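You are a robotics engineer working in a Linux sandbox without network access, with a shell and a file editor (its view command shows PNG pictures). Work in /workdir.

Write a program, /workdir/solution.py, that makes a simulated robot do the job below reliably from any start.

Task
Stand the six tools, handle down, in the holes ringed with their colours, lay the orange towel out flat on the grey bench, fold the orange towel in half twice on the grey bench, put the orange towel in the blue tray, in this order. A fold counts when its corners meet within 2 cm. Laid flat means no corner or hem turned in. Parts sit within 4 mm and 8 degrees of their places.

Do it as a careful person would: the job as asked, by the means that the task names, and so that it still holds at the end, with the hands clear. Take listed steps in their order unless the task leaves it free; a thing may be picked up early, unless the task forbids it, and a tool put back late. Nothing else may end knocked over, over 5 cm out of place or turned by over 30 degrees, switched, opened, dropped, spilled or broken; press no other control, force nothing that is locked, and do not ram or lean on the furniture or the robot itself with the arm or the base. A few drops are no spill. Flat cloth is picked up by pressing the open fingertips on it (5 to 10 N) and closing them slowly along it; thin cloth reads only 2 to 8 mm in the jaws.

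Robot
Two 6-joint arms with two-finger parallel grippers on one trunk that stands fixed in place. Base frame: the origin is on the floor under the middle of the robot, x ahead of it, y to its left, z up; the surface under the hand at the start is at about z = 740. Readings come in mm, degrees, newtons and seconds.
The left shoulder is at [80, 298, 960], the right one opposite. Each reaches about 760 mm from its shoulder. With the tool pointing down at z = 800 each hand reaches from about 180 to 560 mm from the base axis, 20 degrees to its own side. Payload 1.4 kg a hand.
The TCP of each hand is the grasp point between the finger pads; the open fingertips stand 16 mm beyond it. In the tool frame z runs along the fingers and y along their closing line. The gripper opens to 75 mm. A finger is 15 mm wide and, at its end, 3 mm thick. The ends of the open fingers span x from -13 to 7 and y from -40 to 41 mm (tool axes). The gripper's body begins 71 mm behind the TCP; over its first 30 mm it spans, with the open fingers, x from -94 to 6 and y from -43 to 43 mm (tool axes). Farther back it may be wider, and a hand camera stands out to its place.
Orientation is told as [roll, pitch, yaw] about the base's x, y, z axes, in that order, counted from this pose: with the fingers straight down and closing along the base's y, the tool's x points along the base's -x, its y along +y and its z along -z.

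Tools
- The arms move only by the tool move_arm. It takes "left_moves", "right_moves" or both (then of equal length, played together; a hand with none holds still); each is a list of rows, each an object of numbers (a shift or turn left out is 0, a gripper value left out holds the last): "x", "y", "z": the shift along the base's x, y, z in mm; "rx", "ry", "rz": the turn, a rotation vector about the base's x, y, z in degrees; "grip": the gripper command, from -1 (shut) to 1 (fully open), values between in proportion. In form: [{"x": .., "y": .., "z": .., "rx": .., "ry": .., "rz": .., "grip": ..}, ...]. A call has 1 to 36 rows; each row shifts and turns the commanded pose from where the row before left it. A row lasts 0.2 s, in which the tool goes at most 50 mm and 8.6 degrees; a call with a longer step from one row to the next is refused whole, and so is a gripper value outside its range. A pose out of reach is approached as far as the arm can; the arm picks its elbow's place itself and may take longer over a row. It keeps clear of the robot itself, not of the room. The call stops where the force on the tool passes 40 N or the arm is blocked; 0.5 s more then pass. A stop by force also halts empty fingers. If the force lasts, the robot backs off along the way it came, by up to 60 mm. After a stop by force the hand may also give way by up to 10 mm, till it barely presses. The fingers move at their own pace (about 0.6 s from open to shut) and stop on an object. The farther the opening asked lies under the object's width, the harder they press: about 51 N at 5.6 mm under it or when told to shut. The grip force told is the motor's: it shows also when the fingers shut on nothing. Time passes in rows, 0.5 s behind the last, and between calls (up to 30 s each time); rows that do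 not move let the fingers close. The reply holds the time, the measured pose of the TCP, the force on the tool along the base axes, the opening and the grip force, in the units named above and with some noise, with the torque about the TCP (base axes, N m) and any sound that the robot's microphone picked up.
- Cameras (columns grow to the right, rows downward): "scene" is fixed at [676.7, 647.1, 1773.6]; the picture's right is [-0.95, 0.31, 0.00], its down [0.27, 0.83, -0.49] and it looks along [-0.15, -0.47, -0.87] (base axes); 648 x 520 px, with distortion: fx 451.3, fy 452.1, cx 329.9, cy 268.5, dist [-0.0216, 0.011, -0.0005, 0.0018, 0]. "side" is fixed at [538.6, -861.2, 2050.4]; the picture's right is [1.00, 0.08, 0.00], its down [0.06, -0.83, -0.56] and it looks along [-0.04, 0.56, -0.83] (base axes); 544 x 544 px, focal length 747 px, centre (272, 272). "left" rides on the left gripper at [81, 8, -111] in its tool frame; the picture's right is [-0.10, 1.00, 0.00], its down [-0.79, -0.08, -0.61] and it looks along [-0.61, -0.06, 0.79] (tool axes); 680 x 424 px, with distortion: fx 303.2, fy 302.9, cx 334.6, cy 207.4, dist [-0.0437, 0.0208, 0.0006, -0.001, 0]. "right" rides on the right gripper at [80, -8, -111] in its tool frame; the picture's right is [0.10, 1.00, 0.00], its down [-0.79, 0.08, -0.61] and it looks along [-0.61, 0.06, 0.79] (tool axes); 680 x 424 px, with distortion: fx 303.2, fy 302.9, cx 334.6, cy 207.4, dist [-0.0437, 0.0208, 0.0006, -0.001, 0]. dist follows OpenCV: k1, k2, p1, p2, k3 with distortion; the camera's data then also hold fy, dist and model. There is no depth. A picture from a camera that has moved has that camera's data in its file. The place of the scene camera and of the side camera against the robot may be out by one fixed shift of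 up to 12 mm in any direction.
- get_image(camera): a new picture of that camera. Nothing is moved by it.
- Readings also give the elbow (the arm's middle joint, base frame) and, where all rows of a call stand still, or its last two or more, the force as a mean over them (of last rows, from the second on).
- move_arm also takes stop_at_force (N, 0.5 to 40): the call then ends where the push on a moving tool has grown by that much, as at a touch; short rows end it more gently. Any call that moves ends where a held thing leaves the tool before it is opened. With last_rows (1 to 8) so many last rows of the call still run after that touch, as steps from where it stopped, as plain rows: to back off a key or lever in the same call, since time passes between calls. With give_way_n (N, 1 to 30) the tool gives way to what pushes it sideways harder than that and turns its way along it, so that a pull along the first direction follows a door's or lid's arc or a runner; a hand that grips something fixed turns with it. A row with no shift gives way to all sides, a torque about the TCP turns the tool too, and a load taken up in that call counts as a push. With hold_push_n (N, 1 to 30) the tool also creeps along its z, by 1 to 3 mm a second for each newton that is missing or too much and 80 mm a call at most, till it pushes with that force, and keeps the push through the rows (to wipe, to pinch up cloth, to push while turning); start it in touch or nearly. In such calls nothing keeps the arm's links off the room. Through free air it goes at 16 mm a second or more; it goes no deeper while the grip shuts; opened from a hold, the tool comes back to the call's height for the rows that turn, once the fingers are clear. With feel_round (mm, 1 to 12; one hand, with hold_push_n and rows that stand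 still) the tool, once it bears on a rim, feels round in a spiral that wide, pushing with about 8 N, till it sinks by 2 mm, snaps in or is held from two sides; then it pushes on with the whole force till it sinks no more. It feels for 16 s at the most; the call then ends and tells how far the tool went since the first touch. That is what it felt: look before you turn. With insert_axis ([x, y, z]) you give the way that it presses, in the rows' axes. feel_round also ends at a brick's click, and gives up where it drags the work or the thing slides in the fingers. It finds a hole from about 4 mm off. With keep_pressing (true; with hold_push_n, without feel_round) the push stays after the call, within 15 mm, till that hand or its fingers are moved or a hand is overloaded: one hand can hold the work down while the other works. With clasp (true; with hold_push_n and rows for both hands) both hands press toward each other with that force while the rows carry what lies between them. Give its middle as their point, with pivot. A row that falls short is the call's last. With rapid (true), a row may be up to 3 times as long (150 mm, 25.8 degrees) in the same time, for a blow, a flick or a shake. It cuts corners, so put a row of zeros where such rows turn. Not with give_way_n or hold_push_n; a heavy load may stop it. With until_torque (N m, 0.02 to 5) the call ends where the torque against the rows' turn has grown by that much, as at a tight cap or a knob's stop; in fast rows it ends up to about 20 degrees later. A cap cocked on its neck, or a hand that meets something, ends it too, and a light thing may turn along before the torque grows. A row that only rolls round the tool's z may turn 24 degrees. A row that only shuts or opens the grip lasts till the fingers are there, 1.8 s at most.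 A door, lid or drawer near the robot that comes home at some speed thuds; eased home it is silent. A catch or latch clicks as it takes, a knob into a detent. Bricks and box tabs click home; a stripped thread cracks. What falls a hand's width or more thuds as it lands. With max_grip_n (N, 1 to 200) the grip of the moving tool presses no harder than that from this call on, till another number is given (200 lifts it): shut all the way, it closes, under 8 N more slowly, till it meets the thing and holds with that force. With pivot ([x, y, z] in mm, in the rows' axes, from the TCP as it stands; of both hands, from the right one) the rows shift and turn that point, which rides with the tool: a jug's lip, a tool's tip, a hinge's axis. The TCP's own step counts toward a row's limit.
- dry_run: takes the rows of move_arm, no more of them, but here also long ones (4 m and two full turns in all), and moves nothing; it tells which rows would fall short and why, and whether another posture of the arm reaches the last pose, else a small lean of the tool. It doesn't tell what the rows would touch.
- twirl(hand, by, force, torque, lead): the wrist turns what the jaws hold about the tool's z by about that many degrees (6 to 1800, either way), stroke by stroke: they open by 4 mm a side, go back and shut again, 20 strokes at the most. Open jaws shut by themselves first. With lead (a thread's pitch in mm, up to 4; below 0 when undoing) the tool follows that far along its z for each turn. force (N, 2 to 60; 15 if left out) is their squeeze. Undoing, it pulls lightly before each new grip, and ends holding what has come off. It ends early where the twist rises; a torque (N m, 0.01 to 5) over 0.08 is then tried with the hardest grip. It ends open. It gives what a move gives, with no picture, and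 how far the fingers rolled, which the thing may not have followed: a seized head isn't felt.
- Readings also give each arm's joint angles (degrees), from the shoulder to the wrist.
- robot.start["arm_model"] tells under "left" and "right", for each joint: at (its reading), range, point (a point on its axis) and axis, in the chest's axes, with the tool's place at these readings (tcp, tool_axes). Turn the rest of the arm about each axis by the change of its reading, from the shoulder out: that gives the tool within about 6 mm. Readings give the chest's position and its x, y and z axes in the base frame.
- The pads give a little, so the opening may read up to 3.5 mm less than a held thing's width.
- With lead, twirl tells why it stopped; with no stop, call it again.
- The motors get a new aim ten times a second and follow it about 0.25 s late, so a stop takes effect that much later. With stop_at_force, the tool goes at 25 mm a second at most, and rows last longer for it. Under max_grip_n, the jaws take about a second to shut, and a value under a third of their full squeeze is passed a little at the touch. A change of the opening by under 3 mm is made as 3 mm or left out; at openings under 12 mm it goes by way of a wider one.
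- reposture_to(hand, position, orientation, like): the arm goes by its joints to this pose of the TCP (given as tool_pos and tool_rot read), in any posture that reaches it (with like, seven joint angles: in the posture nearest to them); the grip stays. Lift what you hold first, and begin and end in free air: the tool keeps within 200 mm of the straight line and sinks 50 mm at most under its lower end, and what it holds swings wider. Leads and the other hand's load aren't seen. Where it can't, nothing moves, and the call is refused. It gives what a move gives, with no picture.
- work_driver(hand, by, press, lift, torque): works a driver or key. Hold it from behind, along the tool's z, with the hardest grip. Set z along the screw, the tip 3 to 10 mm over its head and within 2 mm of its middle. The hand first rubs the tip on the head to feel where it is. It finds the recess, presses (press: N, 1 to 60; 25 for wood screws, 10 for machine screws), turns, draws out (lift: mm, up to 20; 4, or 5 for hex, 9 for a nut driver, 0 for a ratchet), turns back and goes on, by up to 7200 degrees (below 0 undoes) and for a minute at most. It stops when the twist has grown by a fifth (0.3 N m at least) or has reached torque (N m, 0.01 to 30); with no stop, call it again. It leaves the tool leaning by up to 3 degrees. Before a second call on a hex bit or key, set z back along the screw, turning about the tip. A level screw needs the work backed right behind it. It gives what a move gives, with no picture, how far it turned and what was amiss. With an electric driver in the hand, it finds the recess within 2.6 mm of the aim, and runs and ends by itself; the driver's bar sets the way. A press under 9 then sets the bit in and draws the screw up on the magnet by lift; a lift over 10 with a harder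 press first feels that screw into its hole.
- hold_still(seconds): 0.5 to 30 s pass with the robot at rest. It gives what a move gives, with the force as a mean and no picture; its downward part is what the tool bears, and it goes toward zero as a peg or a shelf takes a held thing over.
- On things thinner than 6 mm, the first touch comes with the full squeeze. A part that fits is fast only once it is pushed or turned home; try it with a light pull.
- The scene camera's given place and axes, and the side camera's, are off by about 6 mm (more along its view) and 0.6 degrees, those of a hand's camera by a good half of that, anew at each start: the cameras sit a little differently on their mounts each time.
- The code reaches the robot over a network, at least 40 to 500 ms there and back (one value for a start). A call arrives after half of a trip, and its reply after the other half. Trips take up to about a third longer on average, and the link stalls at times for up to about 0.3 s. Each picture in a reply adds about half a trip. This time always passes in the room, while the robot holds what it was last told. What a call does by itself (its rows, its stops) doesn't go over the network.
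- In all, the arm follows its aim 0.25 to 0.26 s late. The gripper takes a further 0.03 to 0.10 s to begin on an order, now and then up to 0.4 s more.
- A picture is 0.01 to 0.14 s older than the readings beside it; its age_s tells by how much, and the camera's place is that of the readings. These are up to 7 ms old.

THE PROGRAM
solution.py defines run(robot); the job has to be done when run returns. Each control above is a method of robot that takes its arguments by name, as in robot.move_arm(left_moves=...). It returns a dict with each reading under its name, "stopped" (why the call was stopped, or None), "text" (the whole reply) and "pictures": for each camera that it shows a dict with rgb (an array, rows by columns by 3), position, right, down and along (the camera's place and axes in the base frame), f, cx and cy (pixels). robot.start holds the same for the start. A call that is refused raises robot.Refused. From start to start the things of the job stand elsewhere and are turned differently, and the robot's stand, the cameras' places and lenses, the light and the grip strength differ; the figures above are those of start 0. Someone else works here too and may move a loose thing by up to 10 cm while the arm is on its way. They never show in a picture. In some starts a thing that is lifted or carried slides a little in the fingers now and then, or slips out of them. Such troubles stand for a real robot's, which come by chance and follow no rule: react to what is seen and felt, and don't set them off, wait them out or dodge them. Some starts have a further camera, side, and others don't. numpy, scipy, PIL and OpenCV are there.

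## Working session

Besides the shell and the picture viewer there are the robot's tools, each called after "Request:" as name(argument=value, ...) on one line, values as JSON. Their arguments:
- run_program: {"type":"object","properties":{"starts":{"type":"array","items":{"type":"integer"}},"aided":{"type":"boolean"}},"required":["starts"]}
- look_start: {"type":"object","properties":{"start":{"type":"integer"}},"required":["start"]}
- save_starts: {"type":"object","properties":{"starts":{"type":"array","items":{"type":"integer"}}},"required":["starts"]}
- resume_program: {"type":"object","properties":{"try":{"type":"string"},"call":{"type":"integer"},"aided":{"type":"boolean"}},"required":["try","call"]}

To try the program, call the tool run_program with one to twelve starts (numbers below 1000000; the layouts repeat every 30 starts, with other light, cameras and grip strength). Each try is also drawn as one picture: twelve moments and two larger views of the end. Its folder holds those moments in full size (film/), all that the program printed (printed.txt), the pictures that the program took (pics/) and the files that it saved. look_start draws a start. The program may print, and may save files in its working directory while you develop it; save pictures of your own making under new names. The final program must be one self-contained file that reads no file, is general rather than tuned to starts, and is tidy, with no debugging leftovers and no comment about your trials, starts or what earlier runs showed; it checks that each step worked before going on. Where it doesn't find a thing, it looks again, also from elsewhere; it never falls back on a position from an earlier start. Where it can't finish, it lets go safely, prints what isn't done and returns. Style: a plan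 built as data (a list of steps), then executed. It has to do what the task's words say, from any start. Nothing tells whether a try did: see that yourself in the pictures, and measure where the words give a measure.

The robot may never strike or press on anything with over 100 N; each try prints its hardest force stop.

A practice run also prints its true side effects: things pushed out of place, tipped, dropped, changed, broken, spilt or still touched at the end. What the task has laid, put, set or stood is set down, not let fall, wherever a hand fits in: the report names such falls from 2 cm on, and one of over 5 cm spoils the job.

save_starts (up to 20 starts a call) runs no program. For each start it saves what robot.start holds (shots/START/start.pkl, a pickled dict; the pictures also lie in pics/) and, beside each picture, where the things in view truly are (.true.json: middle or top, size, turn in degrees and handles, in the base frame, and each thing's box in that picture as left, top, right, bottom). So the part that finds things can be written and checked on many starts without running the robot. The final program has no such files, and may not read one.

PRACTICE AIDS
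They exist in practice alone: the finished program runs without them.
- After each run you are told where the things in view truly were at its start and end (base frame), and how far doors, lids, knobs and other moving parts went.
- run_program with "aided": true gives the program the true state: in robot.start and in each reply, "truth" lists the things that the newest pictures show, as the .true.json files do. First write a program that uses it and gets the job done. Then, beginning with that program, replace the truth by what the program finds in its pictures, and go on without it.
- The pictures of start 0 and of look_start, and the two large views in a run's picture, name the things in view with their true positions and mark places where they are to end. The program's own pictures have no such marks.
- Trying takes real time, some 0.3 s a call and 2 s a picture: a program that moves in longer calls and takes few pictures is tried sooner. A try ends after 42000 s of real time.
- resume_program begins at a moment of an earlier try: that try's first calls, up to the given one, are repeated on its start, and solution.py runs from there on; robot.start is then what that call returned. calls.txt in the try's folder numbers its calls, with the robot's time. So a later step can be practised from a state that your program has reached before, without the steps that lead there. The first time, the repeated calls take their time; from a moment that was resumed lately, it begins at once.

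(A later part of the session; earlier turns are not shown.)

```bash
cd /workdir/dev; cat src/65_reach.py src/68_finding.py
```

```text
# ---------------------------------------------------------------- choosing poses and ways that are clear

ROOM_WANTED, SLACK_WANTED = 9.0, 7.0


def tips_at(point, R):
    """The pose in which the ends of the fingers are at this point, with their lowest corner at its height."""
    return point - 16 * R[:, 2] + 7 * abs(R[2, 0]) * UP, R


def tips_of(pose):
    return pose[0] - tips_at(np.zeros(3), pose[1])[0]


def yaw_of(R):
    """The heading that the hand has once it is set upright."""
    return wrap(heading((swing_onto(R[:, 2], -UP) @ R)[:, 1]) - 90)


def cheapest(scene, arm, options, opening, other, lifts=(0,), but=None):
    """The cost and pose of the best of the options (cost, pose); want of reach or room, at each of the lifts, adds to the cost."""
    best = (np.inf, None)
    for cost, pose in sorted(options, key=lambda option: option[0]):
        if cost >= best[0]:
            break
        cost += 10 * max(SLACK_WANTED - min(arm.slack(raised(pose, lift)) for lift in lifts), 0) ** 1.5 + 6 * max(abs(arm.joints_for(pose)[4]) - 55, 0)
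        if cost < best[0]:
            cost += 6 * max(ROOM_WANTED - min(scene.room(arm, raised(pose, lift), opening, other, but) for lift in lifts), 0) ** 1.5
            best = min(best, (cost, pose), key=lambda b: b[0])
    return best


def nearest_pose(scene, arm, point, R, opening, other=None, last=None):
    """The cost and pose with the fingertips at the point that is turned least from R, and from the last one, yet in reach and clear."""
    out, options = heading(point - arm_base(arm.side)), []
    for lean in range(-16, 90, 8):
        for roll in (0, -15, 15, -30, 30):
            tilt = turn(roll * along(out)) @ turn(-lean * along(out + 90))
            for swerve in range(-90, 91, 15):
                axes = tilt @ rz(swerve) @ R
                change = 0 if last is None else np.degrees(np.arccos(np.clip((np.trace(axes @ last.T) - 1) / 2, -1, 1)))
                options.append((abs(swerve) + 0.5 * abs(lean) + 0.8 * abs(roll) + 0.3 * change, tips_at(point, axes)))
    return cheapest(scene, arm, options, opening, other)


def free_pose(scene, arm, *wish):
    cost, pose = nearest_pose(scene, arm, *wish)
    if cost > 400:
        raise Failure('the %s hand has no room or reach there' % arm.name)
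    return pose


def holds_cloth(arm):
    return 1.0 < arm.width < 22


def find_way(scene, goals, openings):
    """The room to spare and the waypoints of a way that is high and wide enough to be clear."""
    rig = scene.rig
    widths = {arm: max(arm.width, openings.get(arm, 0)) for arm in goals}
    best = (-np.inf, None)
    for height, apart in ((70, 0), (70, 50), (130, 0), (130, 60), (200, 0), (200, 100), (270, 0), (270, 140)):
        paths = {arm: [] for arm in goals}
        for arm, goal in goals.items():
            other = rig.other(arm)
            for pose, beside in ((arm.pose, other.pose), (goal, goals.get(other, other.pose))):
                tips = tips_of(pose)
                away = apart * along(heading(tips - tips_of(beside))) * (length(tips - tips_of(beside)) < 350)
                paths[arm].append(nearest_pose(scene, arm, at_height(tips + away, max(tips[2], BENCH + height)), pose[1], widths[arm])[1])
            paths[arm].append(goal)
        poses = {arm: [forward(arm.side, arm.true_joints(q)) for q in track] for arm, track in rig.tracks(paths, 160, straight=False).items()}
        rooms = [min(scene.room(arm, poses[arm][k], widths[arm], poses[rig.other(arm)][k] if len(goals) > 1 else rig.other(arm).pose) for arm in goals)
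                 for k in range(len(next(iter(poses.values()))))]
        best = max(best, (min(rooms) - min(rooms[0], rooms[-1], 2 * ROOM_WANTED), paths), key=lambda b: b[0])
        if best[0] > -3:
            break
    LOG('   travel', height, apart, best[0], min(rooms))
    return best


def travel(scene, goals, openings=None, rest=3):
    """Takes hands to their goals; if there is no clear way, empty hands first go to their rest, one after the other."""
    rig, openings = scene.rig, openings or {}
    spare, paths = find_way(scene, goals, openings)
    idle = [arm for arm in rig.arms.values() if not holds_cloth(arm)]
    while spare < -12 and idle:
        ways = {arm: find_way(scene, {arm: rest_pose(arm)}, {}) for arm in idle}
        arm = max(idle, key=lambda arm: ways[arm][0])
        idle.remove(arm)
        rig.move(ways[arm][1], straight=False, rest=2)
        spare, paths = find_way(scene, goals, openings)
    if spare < -25:
        raise Failure('there is no clear way for the arms')
    arrived = rig.move(paths, straight=False, openings=openings, rest=rest)
    if not arrived and 'held thing left' in rig.stopped:
        arrived = rig.move(find_way(scene, goals, openings)[1], straight=False, openings=openings, rest=rest)
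    if not arrived or rest and any(length(arm.pose[0] - goal[0]) > 70 for arm, goal in goals.items()):
        raise Failure('an arm does not get through')


def free_poses(scene, places, last):
    """Free poses for hands that are to be at their places at the same time; last gives both hands' poses before."""
    poses = dict(last)
    for checked in (False, True) if len(places) > 1 else (True,):
        for arm, place in places.items():
            poses[arm] = free_pose(scene, arm, *place, arm.width, poses[scene.rig.other(arm)] if checked else None, last[arm][1])
    return poses


def carry(scene, ways, speed=130.0, rest=1):
    """Takes the fingertips straight through points, each with the axes that the hand should have there."""
    rig = scene.rig
    last = {arm: arm.pose for arm in rig.arms.values()}
    ways = {arm: [(tips_of(arm.pose), arm.pose[1])] + way for arm, way in ways.items()}
    paths = {arm: [] for arm in ways}
    for k in range(1, len(next(iter(ways.values())))):
        steps = 1 + bool(speed) * int(max(max(length(way[k][0] - way[k - 1][0]) / 110, length(turn_of(way[k][1] @ way[k - 1][1].T)) / 40) for way in ways.values()))
        for share in np.arange(1, steps + 1) / steps:
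            last = free_poses(scene, {arm: pose_between(way[k - 1], way[k], share) for arm, way in ways.items()}, last)
            for arm in ways:
                paths[arm].append(last[arm])
    LOG('   carry', {arm.name[0]: ' '.join('%d/%d/%d/%d' % (yaw_of(p[1]), np.degrees(np.arccos(np.clip(-p[1][2, 2], -1, 1))), arm.slack(p), scene.room(arm, p, arm.width, paths[rig.other(arm)][k] if len(paths) > 1 else None)) for k, p in enumerate(path)) for arm, path in paths.items()})
    return rig.move(paths, speed, rest=rest)


# ---------------------------------------------------------------- finding the towel and the tray

TOWEL_LENGTH, TOWEL_WIDTH, LAYER = 408.0, 298.0, 6.0
WHOLE_BENCH = (130, -640), (900, 480)
Tip = namedtuple('Tip', 'point inward flaw')
ROUNDED, SHAPELESS = 0.8, 1.0  # the flaws of a mere end of the outline, and of a place within it
BALL = np.vstack([box_corners(-np.ones(3), np.ones(3)) * 0.66, 1.15 * np.eye(3), -1.15 * np.eye(3)])


def disc(radius):
    return cv2.getStructuringElement(cv2.MORPH_ELLIPSE, (2 * int(radius) + 1,) * 2)


def grown(mask, radius):
    return cv2.dilate(mask.astype(np.uint8), disc(radius)) > 0


def largest_patch(mask):
    count, labels, stats, _ = cv2.connectedComponentsWithStats(mask.astype(np.uint8))
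    return labels == 1 + stats[1:, cv2.CC_STAT_AREA].argmax() if count > 1 else mask


def over_area(view, low, high):
    """The pixels whose rays come down on this part of the bench."""
    height, width = view.free.shape
    ground = view.on_level(4.0 * np.stack(np.meshgrid(np.arange(width // 4), np.arange(height // 4)), -1) + 2, BENCH)[..., :2]
    inside = ((ground > low) & (ground < high)).all(-1)
    return (cv2.resize(inside.astype(np.uint8), (width, height), interpolation=cv2.INTER_NEAREST) > 0) & (view.free > 0)


def patches_like(core, amount, least, floor, alike, area):
    """The patches that reach into the area and have the least share of the core's amount of colour, against what lies around the core."""
    if core.sum() < 120:
        return np.zeros_like(core)
    full, around = np.median(amount[core]), max(np.percentile(amount[grown(core, 20) & ~grown(core, 4)], 35), floor)
    mask = (amount > around + least * (full - around)) & alike
    mask = cv2.morphologyEx(cv2.morphologyEx(mask.astype(np.uint8), cv2.MORPH_OPEN, disc(1)), cv2.MORPH_CLOSE, disc(2))
    count, labels = cv2.connectedComponents(mask)
    strong = np.bincount(labels[area & (amount > 0.7 * full)], minlength=count)
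    return (strong[labels] > 25 + 0.03 * np.bincount(labels.ravel())[labels]) & (mask > 0)


def mark_things(view):
    """Notes in the view which pixels show the towel and which the tray."""
    red, green, blue = cv2.GaussianBlur(view.rgb.astype(np.float32), (0, 0), 0.7).transpose(2, 0, 1)
    warmth, redness = (red - blue) / (red + green + blue + 15), (red - green) / (red - blue + 1e-3)
    area = over_area(view, (190, -420), (820, 330))
    core = largest_patch(~grown(~(area & (warmth > 0.27) & (red > 45) & (abs(redness - 0.66) < 0.13)), 2))
    shade = np.median(redness[core]) if core.any() else 0
    view.towel = patches_like(core, warmth, 0.36, -0.03, (redness > shade - 0.11) & (redness < shade + 0.32), area)
    area = over_area(view, WHOLE_BENCH[0], (900, 100))
    view.tray = patches_like(largest_patch(area & (warmth < -0.13) & (abs(redness - 0.45) < 0.25)), -warmth, 0.28, -0.08, abs(redness - 0.45) < 0.5, area)


def look(scene, name):
    """A view with the towel and the tray marked in it, and all but the tray that may stand before them hidden."""
    view = scene.rig.look(name)
    beside_fingers = view.free > 0
    middle, half = np.array(PLATFORM)
    parts = [box_corners((-60, y, 793), (middle[0] + half[0] + 6, y + 110, 868)) for y in range(-440, 440, 110)]
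    for arm in scene.rig.arms.values():
        centres, radii = body_of(arm.side, arm.pose, arm.width)
        balls = [centre + (radius + 8) * BALL for centre, radius in zip([arm_base(arm.side), *centres[:9]], [50, *radii[:9]])]
        parts += [np.vstack(pair) for pair in zip(balls, balls[1:])]
        if arm.name != name:
            hand = gripper_parts(arm.width) + [box_corners((-30, -10, -190), (90, 10, -125))]
            parts += [(arm.pose[0] + part[:, None] @ arm.pose[1].T + 7 * BALL).reshape(-1, 3) for part in hand]
    view.hide(parts)
    mark_things(view)
    view.hide([scene.stand.to_base(box_corners((STAND_X - 15, -100, 0), (STAND_X + 15, 100, STAND_TOP + TOOL_LENGTH - HOLE_DEPTH + 5)))])
    board = view.covered_by([scene.board.to_base(box_corners((-175, -115, 0), (175, 115, BOARD_TOP + 2))),
                             scene.board.to_base(box_corners((-174, -85, 0), (100, 85, 42))),
                             scene.stand.to_base(box_corners((STAND_X - 32, -109, 0), (STAND_X + 32, 109, STAND_TOP + 3)))])
    view.free[board & ~view.covered_by([scene.board.to_base(board_outline(5))])] = 0
    # the fingers and the board shine orange beside the towel, so only a wide patch on the board counts
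    wide = cv2.morphologyEx(view.towel.astype(np.uint8), cv2.MORPH_OPEN, disc(min(22 * view.focal[0] / length(view.pose[0] - scene.board.pose[0]), 30)))
    view.towel &= beside_fingers & (~board | (wide > 0))
    return view


def overview(scene, arms):
    """Views from the fixed cameras, and from these hands raised at their own sides."""
    middle = at_height(scene.workplace + [190, 0], BENCH)
    goals = {}
    for arm in arms:
        R = hand_axes(-62 * arm.side, 3)
        goals[arm] = middle - 500 * R @ unit([-0.54, 0, 0.84]) - R @ arm.mount()[0], R
    travel(scene, goals, dict.fromkeys(arms, FULL_OPENING), rest=4)
    return [look(scene, name) for name in [arm.name for arm in arms] + list(scene.rig.fixed)]


def rim_of(view, mask, other):
    """Pixel places on the mask's outline where nothing else stands before it."""
    contours = cv2.findContours(mask.astype(np.uint8), cv2.RETR_EXTERNAL, cv2.CHAIN_APPROX_NONE)[0]
    uv = np.vstack([np.zeros((0, 2), int)] + [contour[::2, 0] for contour in contours])
    clear = cv2.erode(((view.free > 0) & ~other).astype(np.uint8), disc(3), borderValue=0)
    return uv[clear[uv[:, 1], uv[:, 0]] > 0] + 0.5


def rectangle(middle, yaw, half):
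    """Corners, counter-clockwise from the one that is near and left at yaw 0."""
    return middle[:2] + np.array([[-1, 1], [-1, -1], [1, -1], [1, 1]]) * half @ rz(yaw)[:2, :2].T


def frame_yaw(corners):
    """The heading of a rectangle's sides, within a quarter turn of the base's x."""
    return wrap(heading(corners[2] + corners[3] - corners[0] - corners[1]), 180)


def sizes_of(corners):
    """The lengths of the near, right, far and left side."""
    return length(np.roll(corners, -1, 0) - corners)


def outside_sides(corners, points):
    """How far each point lies outside each side of a convex outline."""
    sides = unit(np.roll(corners, -1, 0) - corners)
    normals = sides[:, ::-1] * [1, -1]
    return points[..., :2] @ normals.T - (corners * normals).sum(1)


def fit_slab(rims, corners, heights, firmness):
    """Fits the four corners of a slab that lies on the bench to its rims, given as pairs of a view and pixel places.

    heights gives its height at each side, and firmness how well it keeps its shape.
    Also tells what length of each side was seen, and how much of the rims near it agrees."""
    grounds = [np.vstack([view.on_level(uv, BENCH + z)[:, :2] for view, uv in rims if len(uv)] + [np.zeros((0, 2))]) for z in (1, 31)]
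    first = corners - corners.mean(0)

    def misses(corners):
        low, high = (outside_sides(corners, ground) for ground in grounds)
        return np.minimum(low, low + (high - low) * (np.array(heights) - 1) / 30)

    def misfit(x, near, scale, guess):
        corners = x[3:].reshape(4, 2) + x[:2] + first @ rz(x[2])[:2, :2].T
        miss = misses(corners)[near].max(1) / scale
        return np.concatenate([np.sign(miss) * np.sqrt(np.log1p(miss ** 2)), (x[:3] - guess) / [25, 25, 8], x[3:] * firmness])

    x = np.concatenate([corners.mean(0), np.zeros(9)])
    guess = x[:3].copy()
    for scale in (10, 4, 2):
        near = abs(misses(corners).max(1)) < 4 * scale
        x = least_squares(misfit, x, args=(near, scale, guess), max_nfev=20).x
        corners = x[3:].reshape(4, 2) + x[:2] + first @ rz(x[2])[:2, :2].T
    miss = misses(corners)
    agree = abs(miss.max(1)) < 6
    seen = [8.0 * len(np.unique(grounds[0][agree & (miss.argmax(1) == k)] @ unit(corners[(k + 1) % 4] - corners[k]) // 8)) for k in range(4)]
    return corners, np.array(seen), agree.sum() / max((abs(miss.max(1)) < 45).sum(), 1)


def creases_in(view):
    """The pixels of the towel at which its shading changes sharply: at ridges, and at hems that lie on it."""
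    inner = cv2.erode((view.towel & (view.free > 0)).astype(np.uint8), disc(3), borderValue=0).astype(np.float32)
    level = np.log(view.rgb.astype(np.float32).sum(2) + 10)
    fine, coarse = (cv2.GaussianBlur(level * inner, (0, 0), s) / (cv2.GaussianBlur(inner, (0, 0), s) + 1e-6) for s in (1.5, 4.5))
    return abs(fine - coarse) * inner > 0.06


class Footprint:
    """Where on a level the views show a thing, and where they show that there is none of it.

    Unknown things may stand before the fixed cameras, so these count only where no hand sees the bench."""

    def __init__(self, views, masks, z):
        self.plan = plan = Plan(*WHOLE_BENCH, 2.0)
        shown, self.bare, self.creased, settled = np.zeros((4, *plan.shape), bool)
        for view, mask in sorted(zip(views, masks), key=lambda pair: pair[0].name not in SIDES):
            here = plan.lay(view, mask.astype(np.float32), z) > 0.5
            clear = plan.lay(view, view.free * ~grown(view.towel & ~mask, 2), z) > 0.99
            shown |= here
            if view.name in SIDES:
                self.creased |= plan.lay(view, creases_in(view).astype(np.float32), z) > 0.5
                self.bare |= clear & ~here
                settled |= clear
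            else:
                self.bare |= clear & ~here & ~settled
        covered = shown & ~self.bare
        self.covered = covered & largest_patch(grown(cv2.erode(covered.astype(np.uint8), disc(3)), 11))
        self.cells = plan.xy[self.covered]
        self.area = len(self.cells) * plan.cell ** 2

    def creased_within(self, corners, margin):
        """The creased area that lies more than the margin inside an outline."""
        return (outside_sides(corners, self.plan.xy[self.creased]).max(1) < -margin).sum() * self.plan.cell ** 2

    def lack_at(self, corners):
        """How far each corner lies out on the bare bench."""
        return cdist(corners, self.plan.xy[~self.bare]).min(1)

    def end_toward(self, outward, near=None, pull=0.0):
        """The middle of the outline's end in a heading, as a tip; near restricts it to the surroundings of a point, to which pull draws it."""
        cells = self.cells if near is None else self.cells[length(self.cells - near[:2]) < 130]
        if len(cells) < 100:
            raise Failure('the towel is not in view')
        out = cells @ along(outward)[:2] - (pull * length(cells - near[:2]) if pull else 0)
        middle = cells[out > out.max() - 14].mean(0)
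        point = cells[(length(cells - middle) - 0.9 * out).argmin()]
        return Tip(at_height(point, BENCH), heading(cells[length(cells - point) < 40].mean(0) - point), ROUNDED)

    def tip_near(self, point, within):
        return min((tip for tip in self.tips() if length(tip.point - point) < within), key=lambda tip: length(tip.point - point), default=None)

    def box(self):
        """The least rectangle about the thing, or None."""
        if len(self.cells) < 1000:
            return None
        middle, size, yaw = cv2.minAreaRect(self.cells.astype(np.float32))
        return rectangle(np.array(middle), wrap(yaw, 90), np.array(size if abs(wrap(yaw, 180)) < 45 else size[::-1]) / 2)

    def is_packet(self):
        """Whether it is the towel, folded up."""
        box = self.box()
        return box is not None and 0.84 * sizes_of(box)[:2].prod() < self.area < 0.62 * TOWEL_LENGTH * TOWEL_WIDTH

    def tips(self):
        """The outline's tips, each as its place, the heading into the cloth, and how unlike a free square corner it is."""
        plan, rim = self.plan, self.covered & grown(self.bare, 1)
        filled = self.covered + 0.5 * (~self.covered & ~self.bare)
        near, far = (cv2.filter2D(filled, -1, disc(r / plan.cell) / disc(r / plan.cell).sum()) for r in (20, 46))
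        share = np.where(rim, near + far, 9) / 2
        found = []
        while share.min() < 0.41 and len(found) < 8:
            cell = np.unravel_index(share.argmin(), share.shape)
            away = plan.xy - plan.xy[cell]
            distance = length(away)
            share[distance < 36] = 9
            tip = self.covered & (distance < 44)
            flaw = abs(near[cell] - 0.27) + abs(far[cell] - 0.26) + 0.4 * self.creased[tip].mean()
            if tip.sum() > 0.09 * (distance < 44).sum():
                found.append(Tip(at_height(plan.xy[cell], BENCH), heading(away[tip].mean(0)), flaw))
        return found


def towel_footprint(views, z=BENCH + 4):
    return Footprint(views, [view.towel for view in views], z)


def fit_towel(views, corners, heights, firmness=0.1):
    return fit_slab([(view, rim_of(view, view.towel, view.tray)) for view in views if view.name in SIDES], corners, heights, firmness)


def fit_tray(scene, views):
    """Takes the tray's place from the views if they show it; tells whether they do."""
    rims = [(view, rim_of(view, view.tray, view.towel)) for view in views]
    guesses = [(scene.tray.pose[0], scene.tray.yaw)] if scene.tray else []
    box = Footprint(views, [view.tray for view in views], BENCH + TRAY_TOP / 2).box()
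    if box is not None:
        guesses += [(box.mean(0), heading(box[3] - box[0]) + quarter) for quarter in (0, 90)]
    for middle, yaw in guesses:
        corners, seen, share = fit_slab(rims, rectangle(middle, yaw, TRAY_HALF), [TRAY_TOP] * 4, 0.6)
        LOG('   tray', ''.join(view.name[0] for view in views), corners.mean(0), heading(corners[3] - corners[0]), seen, share)
        if share > 0.65 and seen[::2].sum() > 70 and seen[1::2].sum() > 70:
            scene.note_tray(corners.mean(0), frame_yaw(corners))
            return True
    return False
```

```bash
cd /workdir/dev; cat src/70_cloth.py src/72_tray.py
```

```text
# ---------------------------------------------------------------- handling cloth

# A tip is pinched along its middle line, with the outer finger on the bench beside it.
TIP_OPENING, TIP_DEPTH = 60.0, 47.0
SLIDE_REACH = 612.0


def rub(rig, grips, opening, widths, force):
    """Presses the fingertips down while they go through these widths; from the opening to the last width, each hand goes from its first pose to its second."""
    aims = {}
    for arm, grip in grips.items():
        track = [arm.joints_for(raised(pose_between(*grip, (w - opening) / (widths[-1] - opening)), 1)) for w in np.append(widths[0], widths)]
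        aims[arm] = [a + arm.lean_for(q, -(force + 0.3 * (k % 2)) * UP) for k, (a, q) in enumerate(zip(arm.aims(track), track))]
    return rig.play(aims, dict.fromkeys(grips, [None, None, *widths[1:]]), rest=3)


def pinch(rig, grips, opening, force=4.0):
    """Presses the open fingertips on the cloth, closes them slowly along it, and tells whether they hold some.

    grips gives each arm's poses in touch with the bench, as it begins to close and as it ends."""
    poses = {arm: pose for arm, (pose, _) in grips.items()}
    rig.move({arm: [raised(pose, 24)] for arm, pose in poses.items()}, speed=110, openings=dict.fromkeys(grips, opening), rest=2)
    rig.settle({arm: raised(pose, 24) for arm, pose in poses.items()}, 1.6, 16 * UP, (1, 1, 0.3), tries=3)
    rig.move({arm: [raised(pose, 3)] for arm, pose in poses.items()}, speed=45, rest=1)
    LOG('  low', *[x for arm, pose in poses.items() for x in (tips_of(arm.pose) - tips_of(pose), arm.force)])
    for _ in range(3):
        if rub(rig, grips, opening, np.append(np.linspace(min(max(arm.width for arm in grips), opening), 13, 9), 0), force):
            break
    LOG('  shut', *[x for arm, (_, pose) in grips.items() for x in (tips_of(arm.pose) - tips_of(pose), arm.force, arm.width)], CORNERS())
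    return all(map(holds_cloth, grips))


def spread(rig, poses, forward, force):
    """Sets the fingertips on the cloth side by side and parts them, so that one holds it while the other strokes it out in a direction."""
    narrow, wide = 13.0, 13.0 + VAR.get('stroke', 44)
    rig.move({arm: [raised(pose, 22)] for arm, pose in poses.items()}, speed=110, openings=dict.fromkeys(poses, narrow), rest=2)
    rig.settle({arm: raised(pose, 22) for arm, pose in poses.items()}, 2.5, 16 * UP, (1, 1, 0.3), tries=2)
    rig.move({arm: [raised(pose, 2)] for arm, pose in poses.items()}, speed=45, rest=1)
    LOG('  on', *[x for arm, pose in poses.items() for x in (tips_of(arm.pose) - tips_of(pose), arm.force)], STACK())
    rub(rig, {arm: (pose, shifted(pose, (wide - narrow) / 2 * forward)) for arm, pose in poses.items()}, narrow, np.linspace(narrow, wide, 9), force)
    LOG('  spread', *[x for arm, pose in poses.items() for x in (tips_of(arm.pose) - tips_of(pose), arm.force, arm.width)], STACK())
    rig.move({arm: [raised(arm.pose, 25), raised(arm.pose, 60)] for arm in poses}, speed=80, rest=3)


def slide(scene, strokes, force=1.5):
    """Presses the shut fingertips lightly on the cloth and slides them; strokes lists each hand's points, with the axes that it should have there."""
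    rig, stages = scene.rig, []
    poses = {arm: tips_at(*strokes[arm][0]) if arm in strokes else arm.pose for arm in rig.arms.values()}
    for places in zip(*strokes.values()):
        poses = free_poses(scene, dict(zip(strokes, places)), poses)
        stages.append({arm: poses[arm] for arm in strokes})
    LOG('   stages', {arm.name[0]: ' '.join('%d/%d/%d/%d' % (yaw_of(p[1]), np.degrees(np.arccos(np.clip(-p[1][2, 2], -1, 1))), arm.slack(p), scene.room(arm, p, 0, s.get(rig.other(arm)))) for s in stages for p in [s[arm]]) for arm in strokes})
    first, last = stages[0], stages[-1]
    travel(scene, {arm: raised(pose, 32) for arm, pose in first.items()}, dict.fromkeys(first, 0), rest=2)
    rig.settle({arm: raised(pose, 24) for arm, pose in first.items()}, 3.0, 16 * UP, (1, 1, 0.3), tries=2)
    rig.move({arm: [raised(pose, -2)] for arm, pose in first.items()}, speed=45, rest=3, push=-force * UP)
    LOG('  pressed', force, *[x for arm, pose in first.items() for x in (arm.name[0], tips_of(arm.pose) - tips_of(pose), arm.force)], CORNERS())
    offsets = {arm: tips_of(arm.pose) - tips_of(pose) for arm, pose in first.items()}
    leads = dict.fromkeys(first, np.zeros(3))
    for stage in stages[1:] + [last] * 5:
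        rig.move({arm: [(p + offsets[arm] + leads[arm], R)] for arm, (p, R) in stage.items()}, speed=45, rest=2, push=-force * UP)
        misses = {arm: at_height(tips_of(pose) + offsets[arm] - tips_of(arm.pose), 0) for arm, pose in stage.items()}
        LOG('  slid', *[x for arm in stage for x in (arm.name[0], 'miss', tips_of(stage[arm]) + offsets[arm] - tips_of(arm.pose), arm.force)], CORNERS())
        if stage is last:
            misses = {arm: miss for arm, miss in misses.items() if miss @ unit(strokes[arm][-1][0] - strokes[arm][-2][0]) > 3}
        if not misses:
            break
        leads.update({arm: leads[arm] + miss * min(1.2 if stage is last else 0.7, 9 / length(miss)) for arm, miss in misses.items()})
    rig.move({arm: [raised(arm.pose, 45)] for arm in first}, speed=80, rest=0)


def check_holding(arms):
    for arm in arms:
        if not holds_cloth(arm):
            raise Failure('the towel is not in the %s hand' % arm.name)


def carry_cloth(scene, ways, speed=130.0, rest=1):
    done = carry(scene, ways, speed, rest)
    check_holding(ways)
    if not done:
        raise Failure('the arms were stopped: %s' % scene.rig.stopped)


def draw(scene, ways, speed=130.0, rest=1):
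    """Takes held tips through points, each given against the workplace with the heading in which the cloth runs from the hand."""
    origin = at_height(scene.workplace, BENCH)
    carry_cloth(scene, {arm: [(origin + point, rz(inward) @ scene.holds[arm]) for point, inward in way] for arm, way in ways.items()}, speed, rest)


def let_go(scene, ways, opening):
    """Opens the hands while they take their first step, and moves them on; ways lists each hand's shifts from where it is."""
    rig = scene.rig
    poses = {arm: arm.pose for arm in ways}
    rig.move({arm: [shifted(poses[arm], way[0])] for arm, way in ways.items()}, speed=60, openings=dict.fromkeys(ways, opening), rest=3)
    carry(scene, {arm: [(tips_of(poses[arm]) + shift, poses[arm][1]) for shift in way[1:]] for arm, way in ways.items()}, speed=90, rest=0)


def tip_pose(scene, arm, tip):
    """The cost and pose for pinching a tip, best with the hand's front toward its own side of the cloth, and never across the tray's wall."""
    point = tip.point + (TIP_DEPTH - TIP_OPENING / 2) * along(tip.inward) + floor_under(scene, tip.point) * UP
    swerves = [swerve for swerve in (*range(-50, 51, 10), *range(130, 231, 10))
               if scene.tray.gap(point + np.outer(np.linspace(-36, 36, 9), along(tip.inward + swerve))).min() > 14]
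    options = [(abs(wrap(swerve, 180)) + 30 * (swerve > 90) + 0.4 * abs(lean), tips_at(point, hand_axes(tip.inward + 90 * arm.side + swerve, lean)))
               for swerve in swerves for lean in (0, 8, 16, 22, 28, 33, 38, 43, -8, -16)]
    return cheapest(scene, arm, options, TIP_OPENING, scene.rig.other(arm).pose, (0, 70))


def floor_under(scene, point):
    """The height above the bench of what lies under a point."""
    on_board = (abs(scene.board.to_local(point)[:2]) < BOARD_HALF).all()
    return BOARD_TOP if on_board else TRAY_FLOOR * (abs(scene.tray.to_local(point)[:2]) < TRAY_HALF).all()


def reach_tip(scene, arm, tip):
    cost, pose = tip_pose(scene, arm, tip)
    if cost > 160:
        raise Failure('the %s hand cannot get at the towel' % arm.name)
    return pose


def sight_tip(scene, arm, tip):
    """Takes the open hand over a tip, and returns the tip as the hand sees it from there."""
    first = tip
    for _ in range(3):
        travel(scene, {arm: raised(reach_tip(scene, arm, tip), 70)}, {arm: TIP_OPENING}, rest=4)
        if tip.flaw == SHAPELESS:
            break
        view = look(scene, arm.name)
        DUMP('tip', [view])
        footprint, sought = towel_footprint([view]), tip
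        tip = footprint.tip_near(sought.point, 35) or footprint.end_toward(first.inward + 180, first.point, 0.6)
        LOG('  tip', arm.name, *sought, 'seen', *tip, CORNERS())
        if length(tip.point - sought.point) < 40:
            break
    return tip


def take_tip(scene, arm, tip):
    """Pinches a tip, harder if the first pinch misses, and lifts it a little; tells whether it was a clean corner."""
    for force in (2.5 if tip.flaw == SHAPELESS else 4.0, 8.0):
        tip = sight_tip(scene, arm, tip)
        pose = reach_tip(scene, arm, tip)
        if length(turn_of(pose[1] @ arm.pose[1].T)) > 25:
            travel(scene, {arm: raised(pose, 70)}, rest=0)
        if pinch(scene.rig, {arm: (pose, shifted(pose, 8 * along(tip.inward)))}, TIP_OPENING, force):
            carry(scene, {arm: [(tips_of(pose) + 45 * UP + 20 * along(tip.inward), pose[1])]})
            if holds_cloth(arm):
                break
        LOG('TROUBLE missed', CORNERS())
    check_holding([arm])
    scene.holds[arm] = hand_axes(90 * arm.side + wrap(yaw_of(pose[1]) - tip.inward + 90, 180))
    return tip.flaw < 0.3 and arm.width < 5.6


def put_down(scene, arms):
    """Lets go of the cloth that these hands hold; if it is lifted, it is first lowered onto the free bench or, failing that, where it is."""
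    rig, arms = scene.rig, [arm for arm in arms if holds_cloth(arm)]
    if not arms:
        return
    both = all(map(holds_cloth, rig.arms.values()))
    ways = {}
    for arm in arms:
        tips = tips_of(arm.pose)
        place = at_height(scene.workplace + [np.clip(tips[0] - scene.workplace[0], 40 if both else 150, 260), 135 * arm.side * both], BENCH + 30)
        ways[arm] = [(at_height(place, max(tips[2], BENCH + 90)), arm.pose[1]), (place, hand_axes(yaw_of(arm.pose[1])))]
    try:
        if max(tips_of(arm.pose)[2] for arm in arms) > BENCH + 35:
            if not both:
                travel(scene, {rig.other(arms[0]): rest_pose(rig.other(arms[0]))}, rest=0)
            carry(scene, ways, speed=110)
        let_go(scene, dict.fromkeys(arms, [8 * UP, 110 * UP]), 45)
    except Failure as failure:
        LOG('TROUBLE put down', failure)
        drops = {arm: next((drop for drop in range(5, 500, 5) if scene.room(arm, raised(arm.pose, -drop), 45) < 20), 5) - 5 for arm in arms}
        rig.move({arm: [raised(arm.pose, -drop)] for arm, drop in drops.items()}, speed=80)
        rig.grip(arms, [45] * 3)


# ---------------------------------------------------------------- making room between the board and the tray

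WALL_OPENING = 40.0
NEAREST_TRAY = 400.0  # nearer to the robot, the hand has no room to lay the towel into it


def find_tray(scene, views):
    """Finds the tray in the views or, failing that, from several places of the right hand."""
    for xy in ((450, -320), (330, -300), (560, -330), (450, -150), (450, -480), None):
        if fit_tray(scene, views):
            return
        views = [look(scene, 'right')] if xy and look_at(scene.rig, scene.rig.right, at_height(xy, BENCH), 430) else []
    raise Failure('the tray is not in view')


def wall_grip(scene, goal, towel):
    """The hand's pose, in the tray's frame, that takes a wall clear of the towel and can take it to the goal."""
    tray, arm, options = scene.tray, scene.rig.right, []
    for normal, (out, half) in zip((0, 90, 180, 270), (TRAY_HALF, TRAY_HALF[::-1]) * 2):
        for s in np.arange(-120, 121, 20):
            point = (out - TRAY_WALL / 2) * along(normal) + s * along(normal + 90)
            near_towel = (length(towel.cells - tray.to_base(point)[:2]) < 45).any()
            options += [(0.15 * abs(s) + 0.6 * abs(lean) + 15 * (normal % 180 == 0) + 100 * near_towel, tips_at(point + 13 * UP, hand_axes(normal + yaw, lean)))
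                        for yaw in (-90, 90) for lean in (0, 10, 20, 30, -10) if abs(s) < half - 25]
    for _, grip in sorted(options, key=lambda option: option[0]):
        poses = [raised(chain(frame, grip), lift) for frame in (tray.pose, goal) for lift in (0, 70)]
        if all(arm.slack(pose) > SLACK_WANTED for pose in poses) and all(scene.room(arm, pose, WALL_OPENING, but=tray) > 12 for pose in poses):
            return grip
    raise Failure('the hand cannot get at the tray')


def shift_tray(scene, goal, towel):
    """Slides the tray by its wall to the goal."""
    rig, arm, before = scene.rig, scene.rig.right, scene.tray
    goal = level_pose(goal.pose[0], before.yaw + wrap(goal.yaw - before.yaw, 180))
    grip = wall_grip(scene, goal, towel)
    travel(scene, {arm: raised(scene.tray.placed(grip), 70)}, {arm: WALL_OPENING}, rest=4)
    view = look(scene, 'right')
    DUMP('wall', [view])
    seen = fit_tray(scene, [view]) or fit_tray(scene, [view] + [look(scene, name) for name in rig.fixed])
    if not seen or length(scene.tray.pose[0] - before.pose[0]) > 20 or abs(scene.tray.yaw - before.yaw) > 10:
        raise Failure('the tray has moved')
    tray, scene.tray_touched = scene.tray, True
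    rig.move({arm: [raised(tray.placed(grip), 30)]}, speed=90, rest=2)
    rig.settle({arm: raised(tray.placed(grip), 30)}, 2.5, tries=2)
    rig.move({arm: [tray.placed(grip)]}, speed=50, rest=2)
    rig.grip([arm], [26, 13, 0], rest=2)
    LOG('  wall', arm.width, grip[0], goal[0], arm.force)
    if 0.8 < arm.width < 9:
        held = chain(undo(arm.pose), tray.pose)
        rig.move({arm: [raised(chain(goal, undo(held)), 2)]}, speed=60, rest=3)
        moved = chain(arm.pose, held)
        scene.note_tray(moved[0], heading(moved[1][:, 0]))
        scene.tray_touched = True
    let_go(scene, {arm: [2 * UP, 70 * UP]}, 30)


def plan_workplace(scene):
    """Chooses where the towel is to lie; returns the tray as it has to stand for that."""
    board, home = scene.board.to_base(board_outline()), scene.tray_home
    left, right = min(board[:, 1].min(), scene.stand.to_base(box_corners((STAND_X - 27, -110, 0), (STAND_X + 27, 110, 0)))[:, 1].min()), home.corners[:, 1].max()
    half = TOWEL_WIDTH / 2
    y = min(left - half - 28, max(right + half + 62, 0))
    scene.workplace = np.array([np.clip(min(board[:, 0].min(), home.corners[:, 0].min()) + 8, 245, 272), y])
    LOG('workplace', scene.workplace, left, right, 'moved', scene.tray_moved, TRUTH('blue tray') and (TRUTH('blue tray')['centre'], TRUTH('blue tray')['yaw']))
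    x = max(home.pose[0][0], NEAREST_TRAY)
    if right < y - half - 48:
        return Tray(level_pose((x, home.pose[0][1]), home.yaw))
    return Tray(level_pose((x, min(y - half - 62 - TRAY_HALF[1], home.pose[0][1])), 0))


def make_room(scene):
    """Sees to it that the towel has room to lie flat; returns fresh views of the bench."""
    rig = scene.rig
    for tries in range(5):
        views = overview(scene, [rig.left, rig.right])
        DUMP('over', views)
        find_tray(scene, views[1:3])
        goal = plan_workplace(scene)
        if scene.tray.corners[:, 1].max() < scene.workplace[1] - TOWEL_WIDTH / 2 - 42 and (tries or scene.tray.is_near(goal, 32, 15)):
            return views
        try:
            shift_tray(scene, goal, towel_footprint(views))
        except Failure as failure:
            LOG('TROUBLE', failure)
    raise Failure('the tray leaves no room for the towel')


def return_tray(scene):
    """Puts the tray back if it had to make much room, or was dragged."""
    rig = scene.rig
    for _ in range(5):
        views = overview(scene, [rig.right])
        find_tray(scene, views[:2])
        LOG('  home', scene.tray_moved)
        if scene.tray.is_near(scene.tray_home, 22, 12):
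            return
        try:
            shift_tray(scene, scene.tray_home, towel_footprint(views, BENCH + 15))
        except Failure as failure:
            LOG('TROUBLE', failure)
    raise Failure('the tray is not back in its place')
```

```bash
cd /workdir/dev; cat src/74_flatten.py
```

```text
# ---------------------------------------------------------------- laying the towel flat
# Hung by one corner, the towel shows the opposite one; held by both and trailed, it shows the other two.
# Held by a hem and trailed, it lays the opposite hem out clean. Places are given against the workplace.

EDGE_INSET = TIP_DEPTH / np.sqrt(2)
# Throws: how far out and how high the hands are, row by row. They swing the hanging towel out and drop it, so that its end cannot tuck under.
THROW_END = (168, 490), (202, 497), (278, 500), (320, 500), (318, 495), (280, 460), (247, 396), (220, 325), (197, 290)
THROW_FLAPS = (330, 290), (283, 275), (243, 252), (208, 220), (173, 187), (138, 155), (100, 120)
THROW_NEAR = (298, 422), (290, 431), (216, 427), (138, 434), (135, 435), (188, 371), (209, 297), (216, 236), (222, 213)
THROW_FAR = (180, 420), (235, 426), (320, 432), (375, 430), (375, 420), (345, 385), (310, 315), (275, 245), (230, 195), (195, 170)
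HEM_SPAN = 250.0  # between hands that hold a short hem taut by its corners


def find_towel(scene, views):
    """The towel's footprint in the views or, failing that, as the hands see it from other places."""
    for xy in ((450, -250), (600, -50), (450, 250), (300, 60), (450, -480), None):
        footprint = towel_footprint(views)
        if footprint.box() is not None:
            return footprint
        if xy:
            arm = scene.rig.left if xy[1] > 0 else scene.rig.right
            withdraw(scene.rig)
            views = [look(scene, arm.name)] if look_at(scene.rig, arm, at_height(xy, BENCH), 430) else []
    raise Failure('it is nowhere to be seen')


def pick_up(scene, footprint):
    """Takes the towel by a tip or, if it lies folded or tips have not served, by its upper layer; returns the hand that has it."""
    rig, middle = scene.rig, at_height(footprint.cells.mean(0), BENCH)
    ends = [footprint.end_toward(a) for a in range(0, 360, 45)] + footprint.tips()
    within = [Tip(end.point + 50 * along(end.inward), end.inward, SHAPELESS) for end in ends]
    scene.pickups += 1
    layered = scene.pickups % 4 == 0 or footprint.is_packet()
    for tips in [ends] * (not layered) + [within, [Tip(middle, a, SHAPELESS) for a in range(0, 360, 90)]]:
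        options = [(tip_pose(scene, arm, tip)[0] + 400 * tip.flaw - 0.6 * length(tip.point - middle) + 60 * (arm is rig.left)
                    + layered * 0.5 * (tip.point - middle) @ along(135), arm, tip) for tip in tips for arm in (rig.right, rig.left)]
        _, arm, tip = min(options, key=lambda option: option[0])
        try:
            take_tip(scene, arm, tip)
            return arm
        except Failure as failure:
            LOG('TROUBLE', failure, CORNERS())
            put_down(scene, [arm])
            travel(scene, {arm: rest_pose(arm)})
    raise Failure('neither hand gets hold of the towel')


def throw(scene, ways, rows):
    """Plays a throw; ways turns its rows into the hands' ways."""
    draw(scene, ways(rows[:1]), speed=110, rest=6)
    LOG('  hang', *[arm.width for arm in scene.rig.arms.values()], CORNERS())
    t = _STATE['t']
    draw(scene, ways(rows[1:]), speed=None)
    LOG('  thrown', _STATE['t'] - t, len(rows), *[tips_of(arm.pose) - at_height(scene.workplace, BENCH) for arm in ways(rows)], CORNERS())


def side_by_side(scene, y, gap, inward, rows):
    """Both hands' ways through these distances and heights; the cloth runs from the right hand in the inward heading, and mirrored from the left."""
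    return {arm: [((x, y + arm.side * gap / 2, height), -inward * arm.side) for x, height in rows] for arm in scene.rig.arms.values()}


def stretch(scene):
    """Lifts the towel with both hands and draws them apart until it is taut; returns how far apart they are then."""
    def span():
        return length(tips_of(scene.rig.left.pose) - tips_of(scene.rig.right.pose))

    draw(scene, side_by_side(scene, -25, np.clip(span(), 215, 380), 90, [(200, 200), (270, 300)]), rest=0)
    for gap in (285, 380, 470):
        if gap > span() + 30:
            draw(scene, side_by_side(scene, -25, gap, 90, [(270, 300)]), speed=70, rest=2)
            LOG('  stretch', gap, span(), *[x for arm in scene.rig.arms.values() for x in (arm.width, arm.force)], CORNERS())
            if span() < gap - 18:
                break
    return span()


def trail(scene, arm):
    """Lets the towel hang from one hand and trails it on the bench; returns its end or, if that hung short, its cleanest tip."""
    other, inward = scene.rig.other(arm), -40 * arm.side

    def ways(rows):
        return {arm: [(np.array([25, 170 * arm.side, height]) + out * along(inward), inward) for out, height in rows]}

    travel(scene, {other: rest_pose(other)}, rest=0)
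    draw(scene, ways([(230, 250), (THROW_END[0][0], 440)]), speed=150, rest=0)
    throw(scene, ways, THROW_END)
    draw(scene, ways([(0, 190)]))
    views = overview(scene, [other])
    DUMP('trail', views)
    footprint, hand = towel_footprint(views), at_height(tips_of(arm.pose), BENCH)
    tips = [footprint.end_toward(inward)]
    LOG('  trail', tips_of(arm.pose), *tips[0], length(tips[0].point - hand), CORNERS())
    if length(tips[0].point - hand) < 300:
        tips += [tip for tip in footprint.tips() if length(tip.point - hand) > 130 and tip_pose(scene, other, tip)[0] < 120]
    return min(tips, key=lambda tip: 700 * tip.flaw - length(tip.point - hand))


def take_diagonal(scene, footprint):
    """Takes the towel by a tip, and then by its end, hand over hand, until they hold opposite corners; returns how far apart these are."""
    arm = pick_up(scene, footprint)
    for _ in range(4):
        other = scene.rig.other(arm)
        take_tip(scene, other, trail(scene, arm))
        span = stretch(scene)
        if span > 385:
            return span
        let_go(scene, {arm: [np.array([0, -10 * arm.side, 0]), np.array([0, 50 * arm.side, 50])]}, 50)
        arm = other
    raise Failure('the towel does not hang out')


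def trade_corner(scene, span):
    """Trails the towel by its diagonal; the hand that is farther from the free corner then takes that one, which puts a short hem between the hands."""
    rig, middle = scene.rig, at_height((scene.workplace[0] + 240, 0), BENCH)
    throw(scene, partial(side_by_side, scene, -25, span - 8, 90), THROW_FLAPS)
    draw(scene, side_by_side(scene, -scene.workplace[1], span - 15, 90, [(25, 75)]), speed=110, rest=3)
    views = [look(scene, name) for name in [*SIDES, *rig.fixed]]
    DUMP('tips', views)
    footprint = towel_footprint(views)
    tips = [tip for tip in footprint.tips() if length(tip.point - middle) < 170] + [footprint.end_toward(0, middle)]
    tip = min(tips, key=lambda tip: 400 * tip.flaw - tip.point[0])
    arm = max(rig.arms.values(), key=lambda arm: length(tips_of(arm.pose) - tip.point))
    LOG('  flaps', arm.name, [(t.point[:2].astype(int).tolist(), round(float(t.flaw), 2)) for t in tips], CORNERS())
    put_down(scene, [arm])
    take_tip(scene, arm, tip)


def near_hem(scene, footprint):
    """The left and the right tip of a short hem that lies toward the robot and in reach, or None."""
    rig, found = scene.rig, []
    tips = [tip for tip in footprint.tips() if tip.flaw < 0.4] + [footprint.end_toward(a) for a in (135, -135)]
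    for left in tips:
        for right in tips:
            span, run = length(left.point - right.point), heading(right.point - left.point)
            angles = wrap(np.array([left.inward - run, run + 180 - right.inward]))
            if 235 < span < 325 and abs(wrap(run + 90)) < 40 and abs(angles - 45).max() < 40:
                cost = max(tip_pose(scene, rig.left, left)[0], tip_pose(scene, rig.right, right)[0])
                LOG('  hem', left.point, right.point, span, angles, left.flaw, right.flaw, cost, footprint.area)
                found += [(left.flaw + right.flaw + (abs(span - 292) + abs(angles - 45).sum()) / 100, left, right)] * bool(cost < 150)
    return min(found, key=lambda hem: hem[0])[1:] if found and footprint.area > 0.55 * TOWEL_LENGTH * TOWEL_WIDTH else None


def lay_near(scene, inward):
    """Throws the towel toward the robot by the held hem, so that the other hem lies clean and near."""
    ways = partial(side_by_side, scene, -25, HEM_SPAN, inward)
    draw(scene, ways([(230, 200), (THROW_NEAR[0][0], 380)]), rest=0)
    throw(scene, ways, THROW_NEAR)
    draw(scene, ways([(335, 190), (335, 35)]))
    LOG('  AWAY', 2, scene.workplace, CORNERS())
    let_go(scene, dict.fromkeys(scene.rig.arms.values(), [8 * UP, 110 * UP]), 50)


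def lay_far(scene):
    """Throws the towel out by the held hem, and draws it flat toward the robot."""
    ways = partial(side_by_side, scene, -4, HEM_SPAN, 20)
    draw(scene, ways([(171, 200), (THROW_FAR[0][0], 380)]), rest=0)
    throw(scene, ways, THROW_FAR)
    draw(scene, side_by_side(scene, -4, HEM_SPAN, 45, [(EDGE_INSET + 55, 45), (EDGE_INSET, 10)]), speed=90, rest=2)
    LOG('  TOWARD', 3, scene.workplace, CORNERS())
    let_go(scene, {arm: [np.array([-3, 3 * arm.side, 6]), np.array([-12, 12 * arm.side, 70])] for arm in scene.rig.arms.values()}, 40)


def smooth(scene):
    """Strokes that end of the spread towel outward which is farther from where it should lie."""
    rig, corners = scene.rig, scene.towel
    shifts = rectangle(scene.workplace + [TOWEL_LENGTH / 2 - 2, 0], 0, (TOWEL_LENGTH / 2 + 8, TOWEL_WIDTH / 2 + 2)) - corners
    shifts[:, 0] = [min(shifts[0, 0], -3), min(shifts[1, 0], -3), max(shifts[2, 0], 3), max(shifts[3, 0], 3)]
    strokes = {}
    for arm, k in zip((rig.left, rig.right), max(([0, 1], [3, 2]), key=lambda end: length(shifts[end]).max())):
        inward, across = unit(corners[3 - k] - corners[k]), unit(corners[k ^ 1] - corners[k])
        points, shift = corners[k] + 35 * across + np.outer(np.arange(40, 200, 5), inward), shifts[k] * min(1, 65 / length(shifts[k]))
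        point = points[(length(points + shift - arm_base(arm.side)[:2]) < SLIDE_REACH).argmax()]
        ends = [at_height(p, BENCH + LAYER) for p in (point, point + shift)]
        R = free_pose(scene, arm, max(ends, key=lambda p: length(p - arm_base(arm.side))), hand_axes(heading(ends[0] - arm_base(arm.side)) - 35 * arm.side), 0)[1]
        strokes[arm] = [(p, R) for p in ends]
    LOG('  SMOOTH', 'near' if k == 1 else 'far', *[x[0][:2] for s in strokes.values() for x in s], CORNERS())
    slide(scene, strokes)


def lies_flat(scene, views):
    """Whether the towel lies flat, and on the workplace."""
    return lies_as(FLAT, scene, views) and length(scene.towel[:2].mean(0) - scene.workplace) < 35 and abs(frame_yaw(scene.towel)) < 6


def lay_flat(scene):
    """Spreads the towel out on the workplace, whatever state it is in.

    A spread towel is smoothed and a near hem is thrown out; if that does not do, the towel is turned end for end, and at last taken up anew."""
    arms, hems, strokes = list(scene.rig.arms.values()), 0, 0
    for _ in range(30):
        views = make_room(scene)
        if lies_flat(scene, views):
            return
        LOG('UNFLAT', REPORT())
        if _STATE['t'] > VAR.get('until', 1e9): break
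        footprint = find_towel(scene, views)
        strokes = strokes + 1 if strokes < 4 and lies_as(SPREAD, scene, views) and length(scene.towel[:2].mean(0) - scene.workplace) < 90 else 0
        scene.tray_touched = True
        try:
            if strokes:
                smooth(scene)
                continue
            hem = near_hem(scene, footprint) if hems < 7 else None
            hems = hems + 1 if hem else 0
            if not hem:
                trade_corner(scene, take_diagonal(scene, footprint))
                lay_near(scene, 160)
            elif all([take_tip(scene, arm, tip) for arm, tip in zip(arms, hem)]) and hems % 4:
                lay_far(scene)
            else:
                lay_near(scene, 20)
        except TROUBLES as failure:
            print('Taking the towel up again: %s.' % failure)
            LOG('TROUBLE', failure, CORNERS(), '' if isinstance(failure, Failure) else traceback.format_exc())
            put_down(scene, arms)
    raise Failure('it does not come to lie flat')
```

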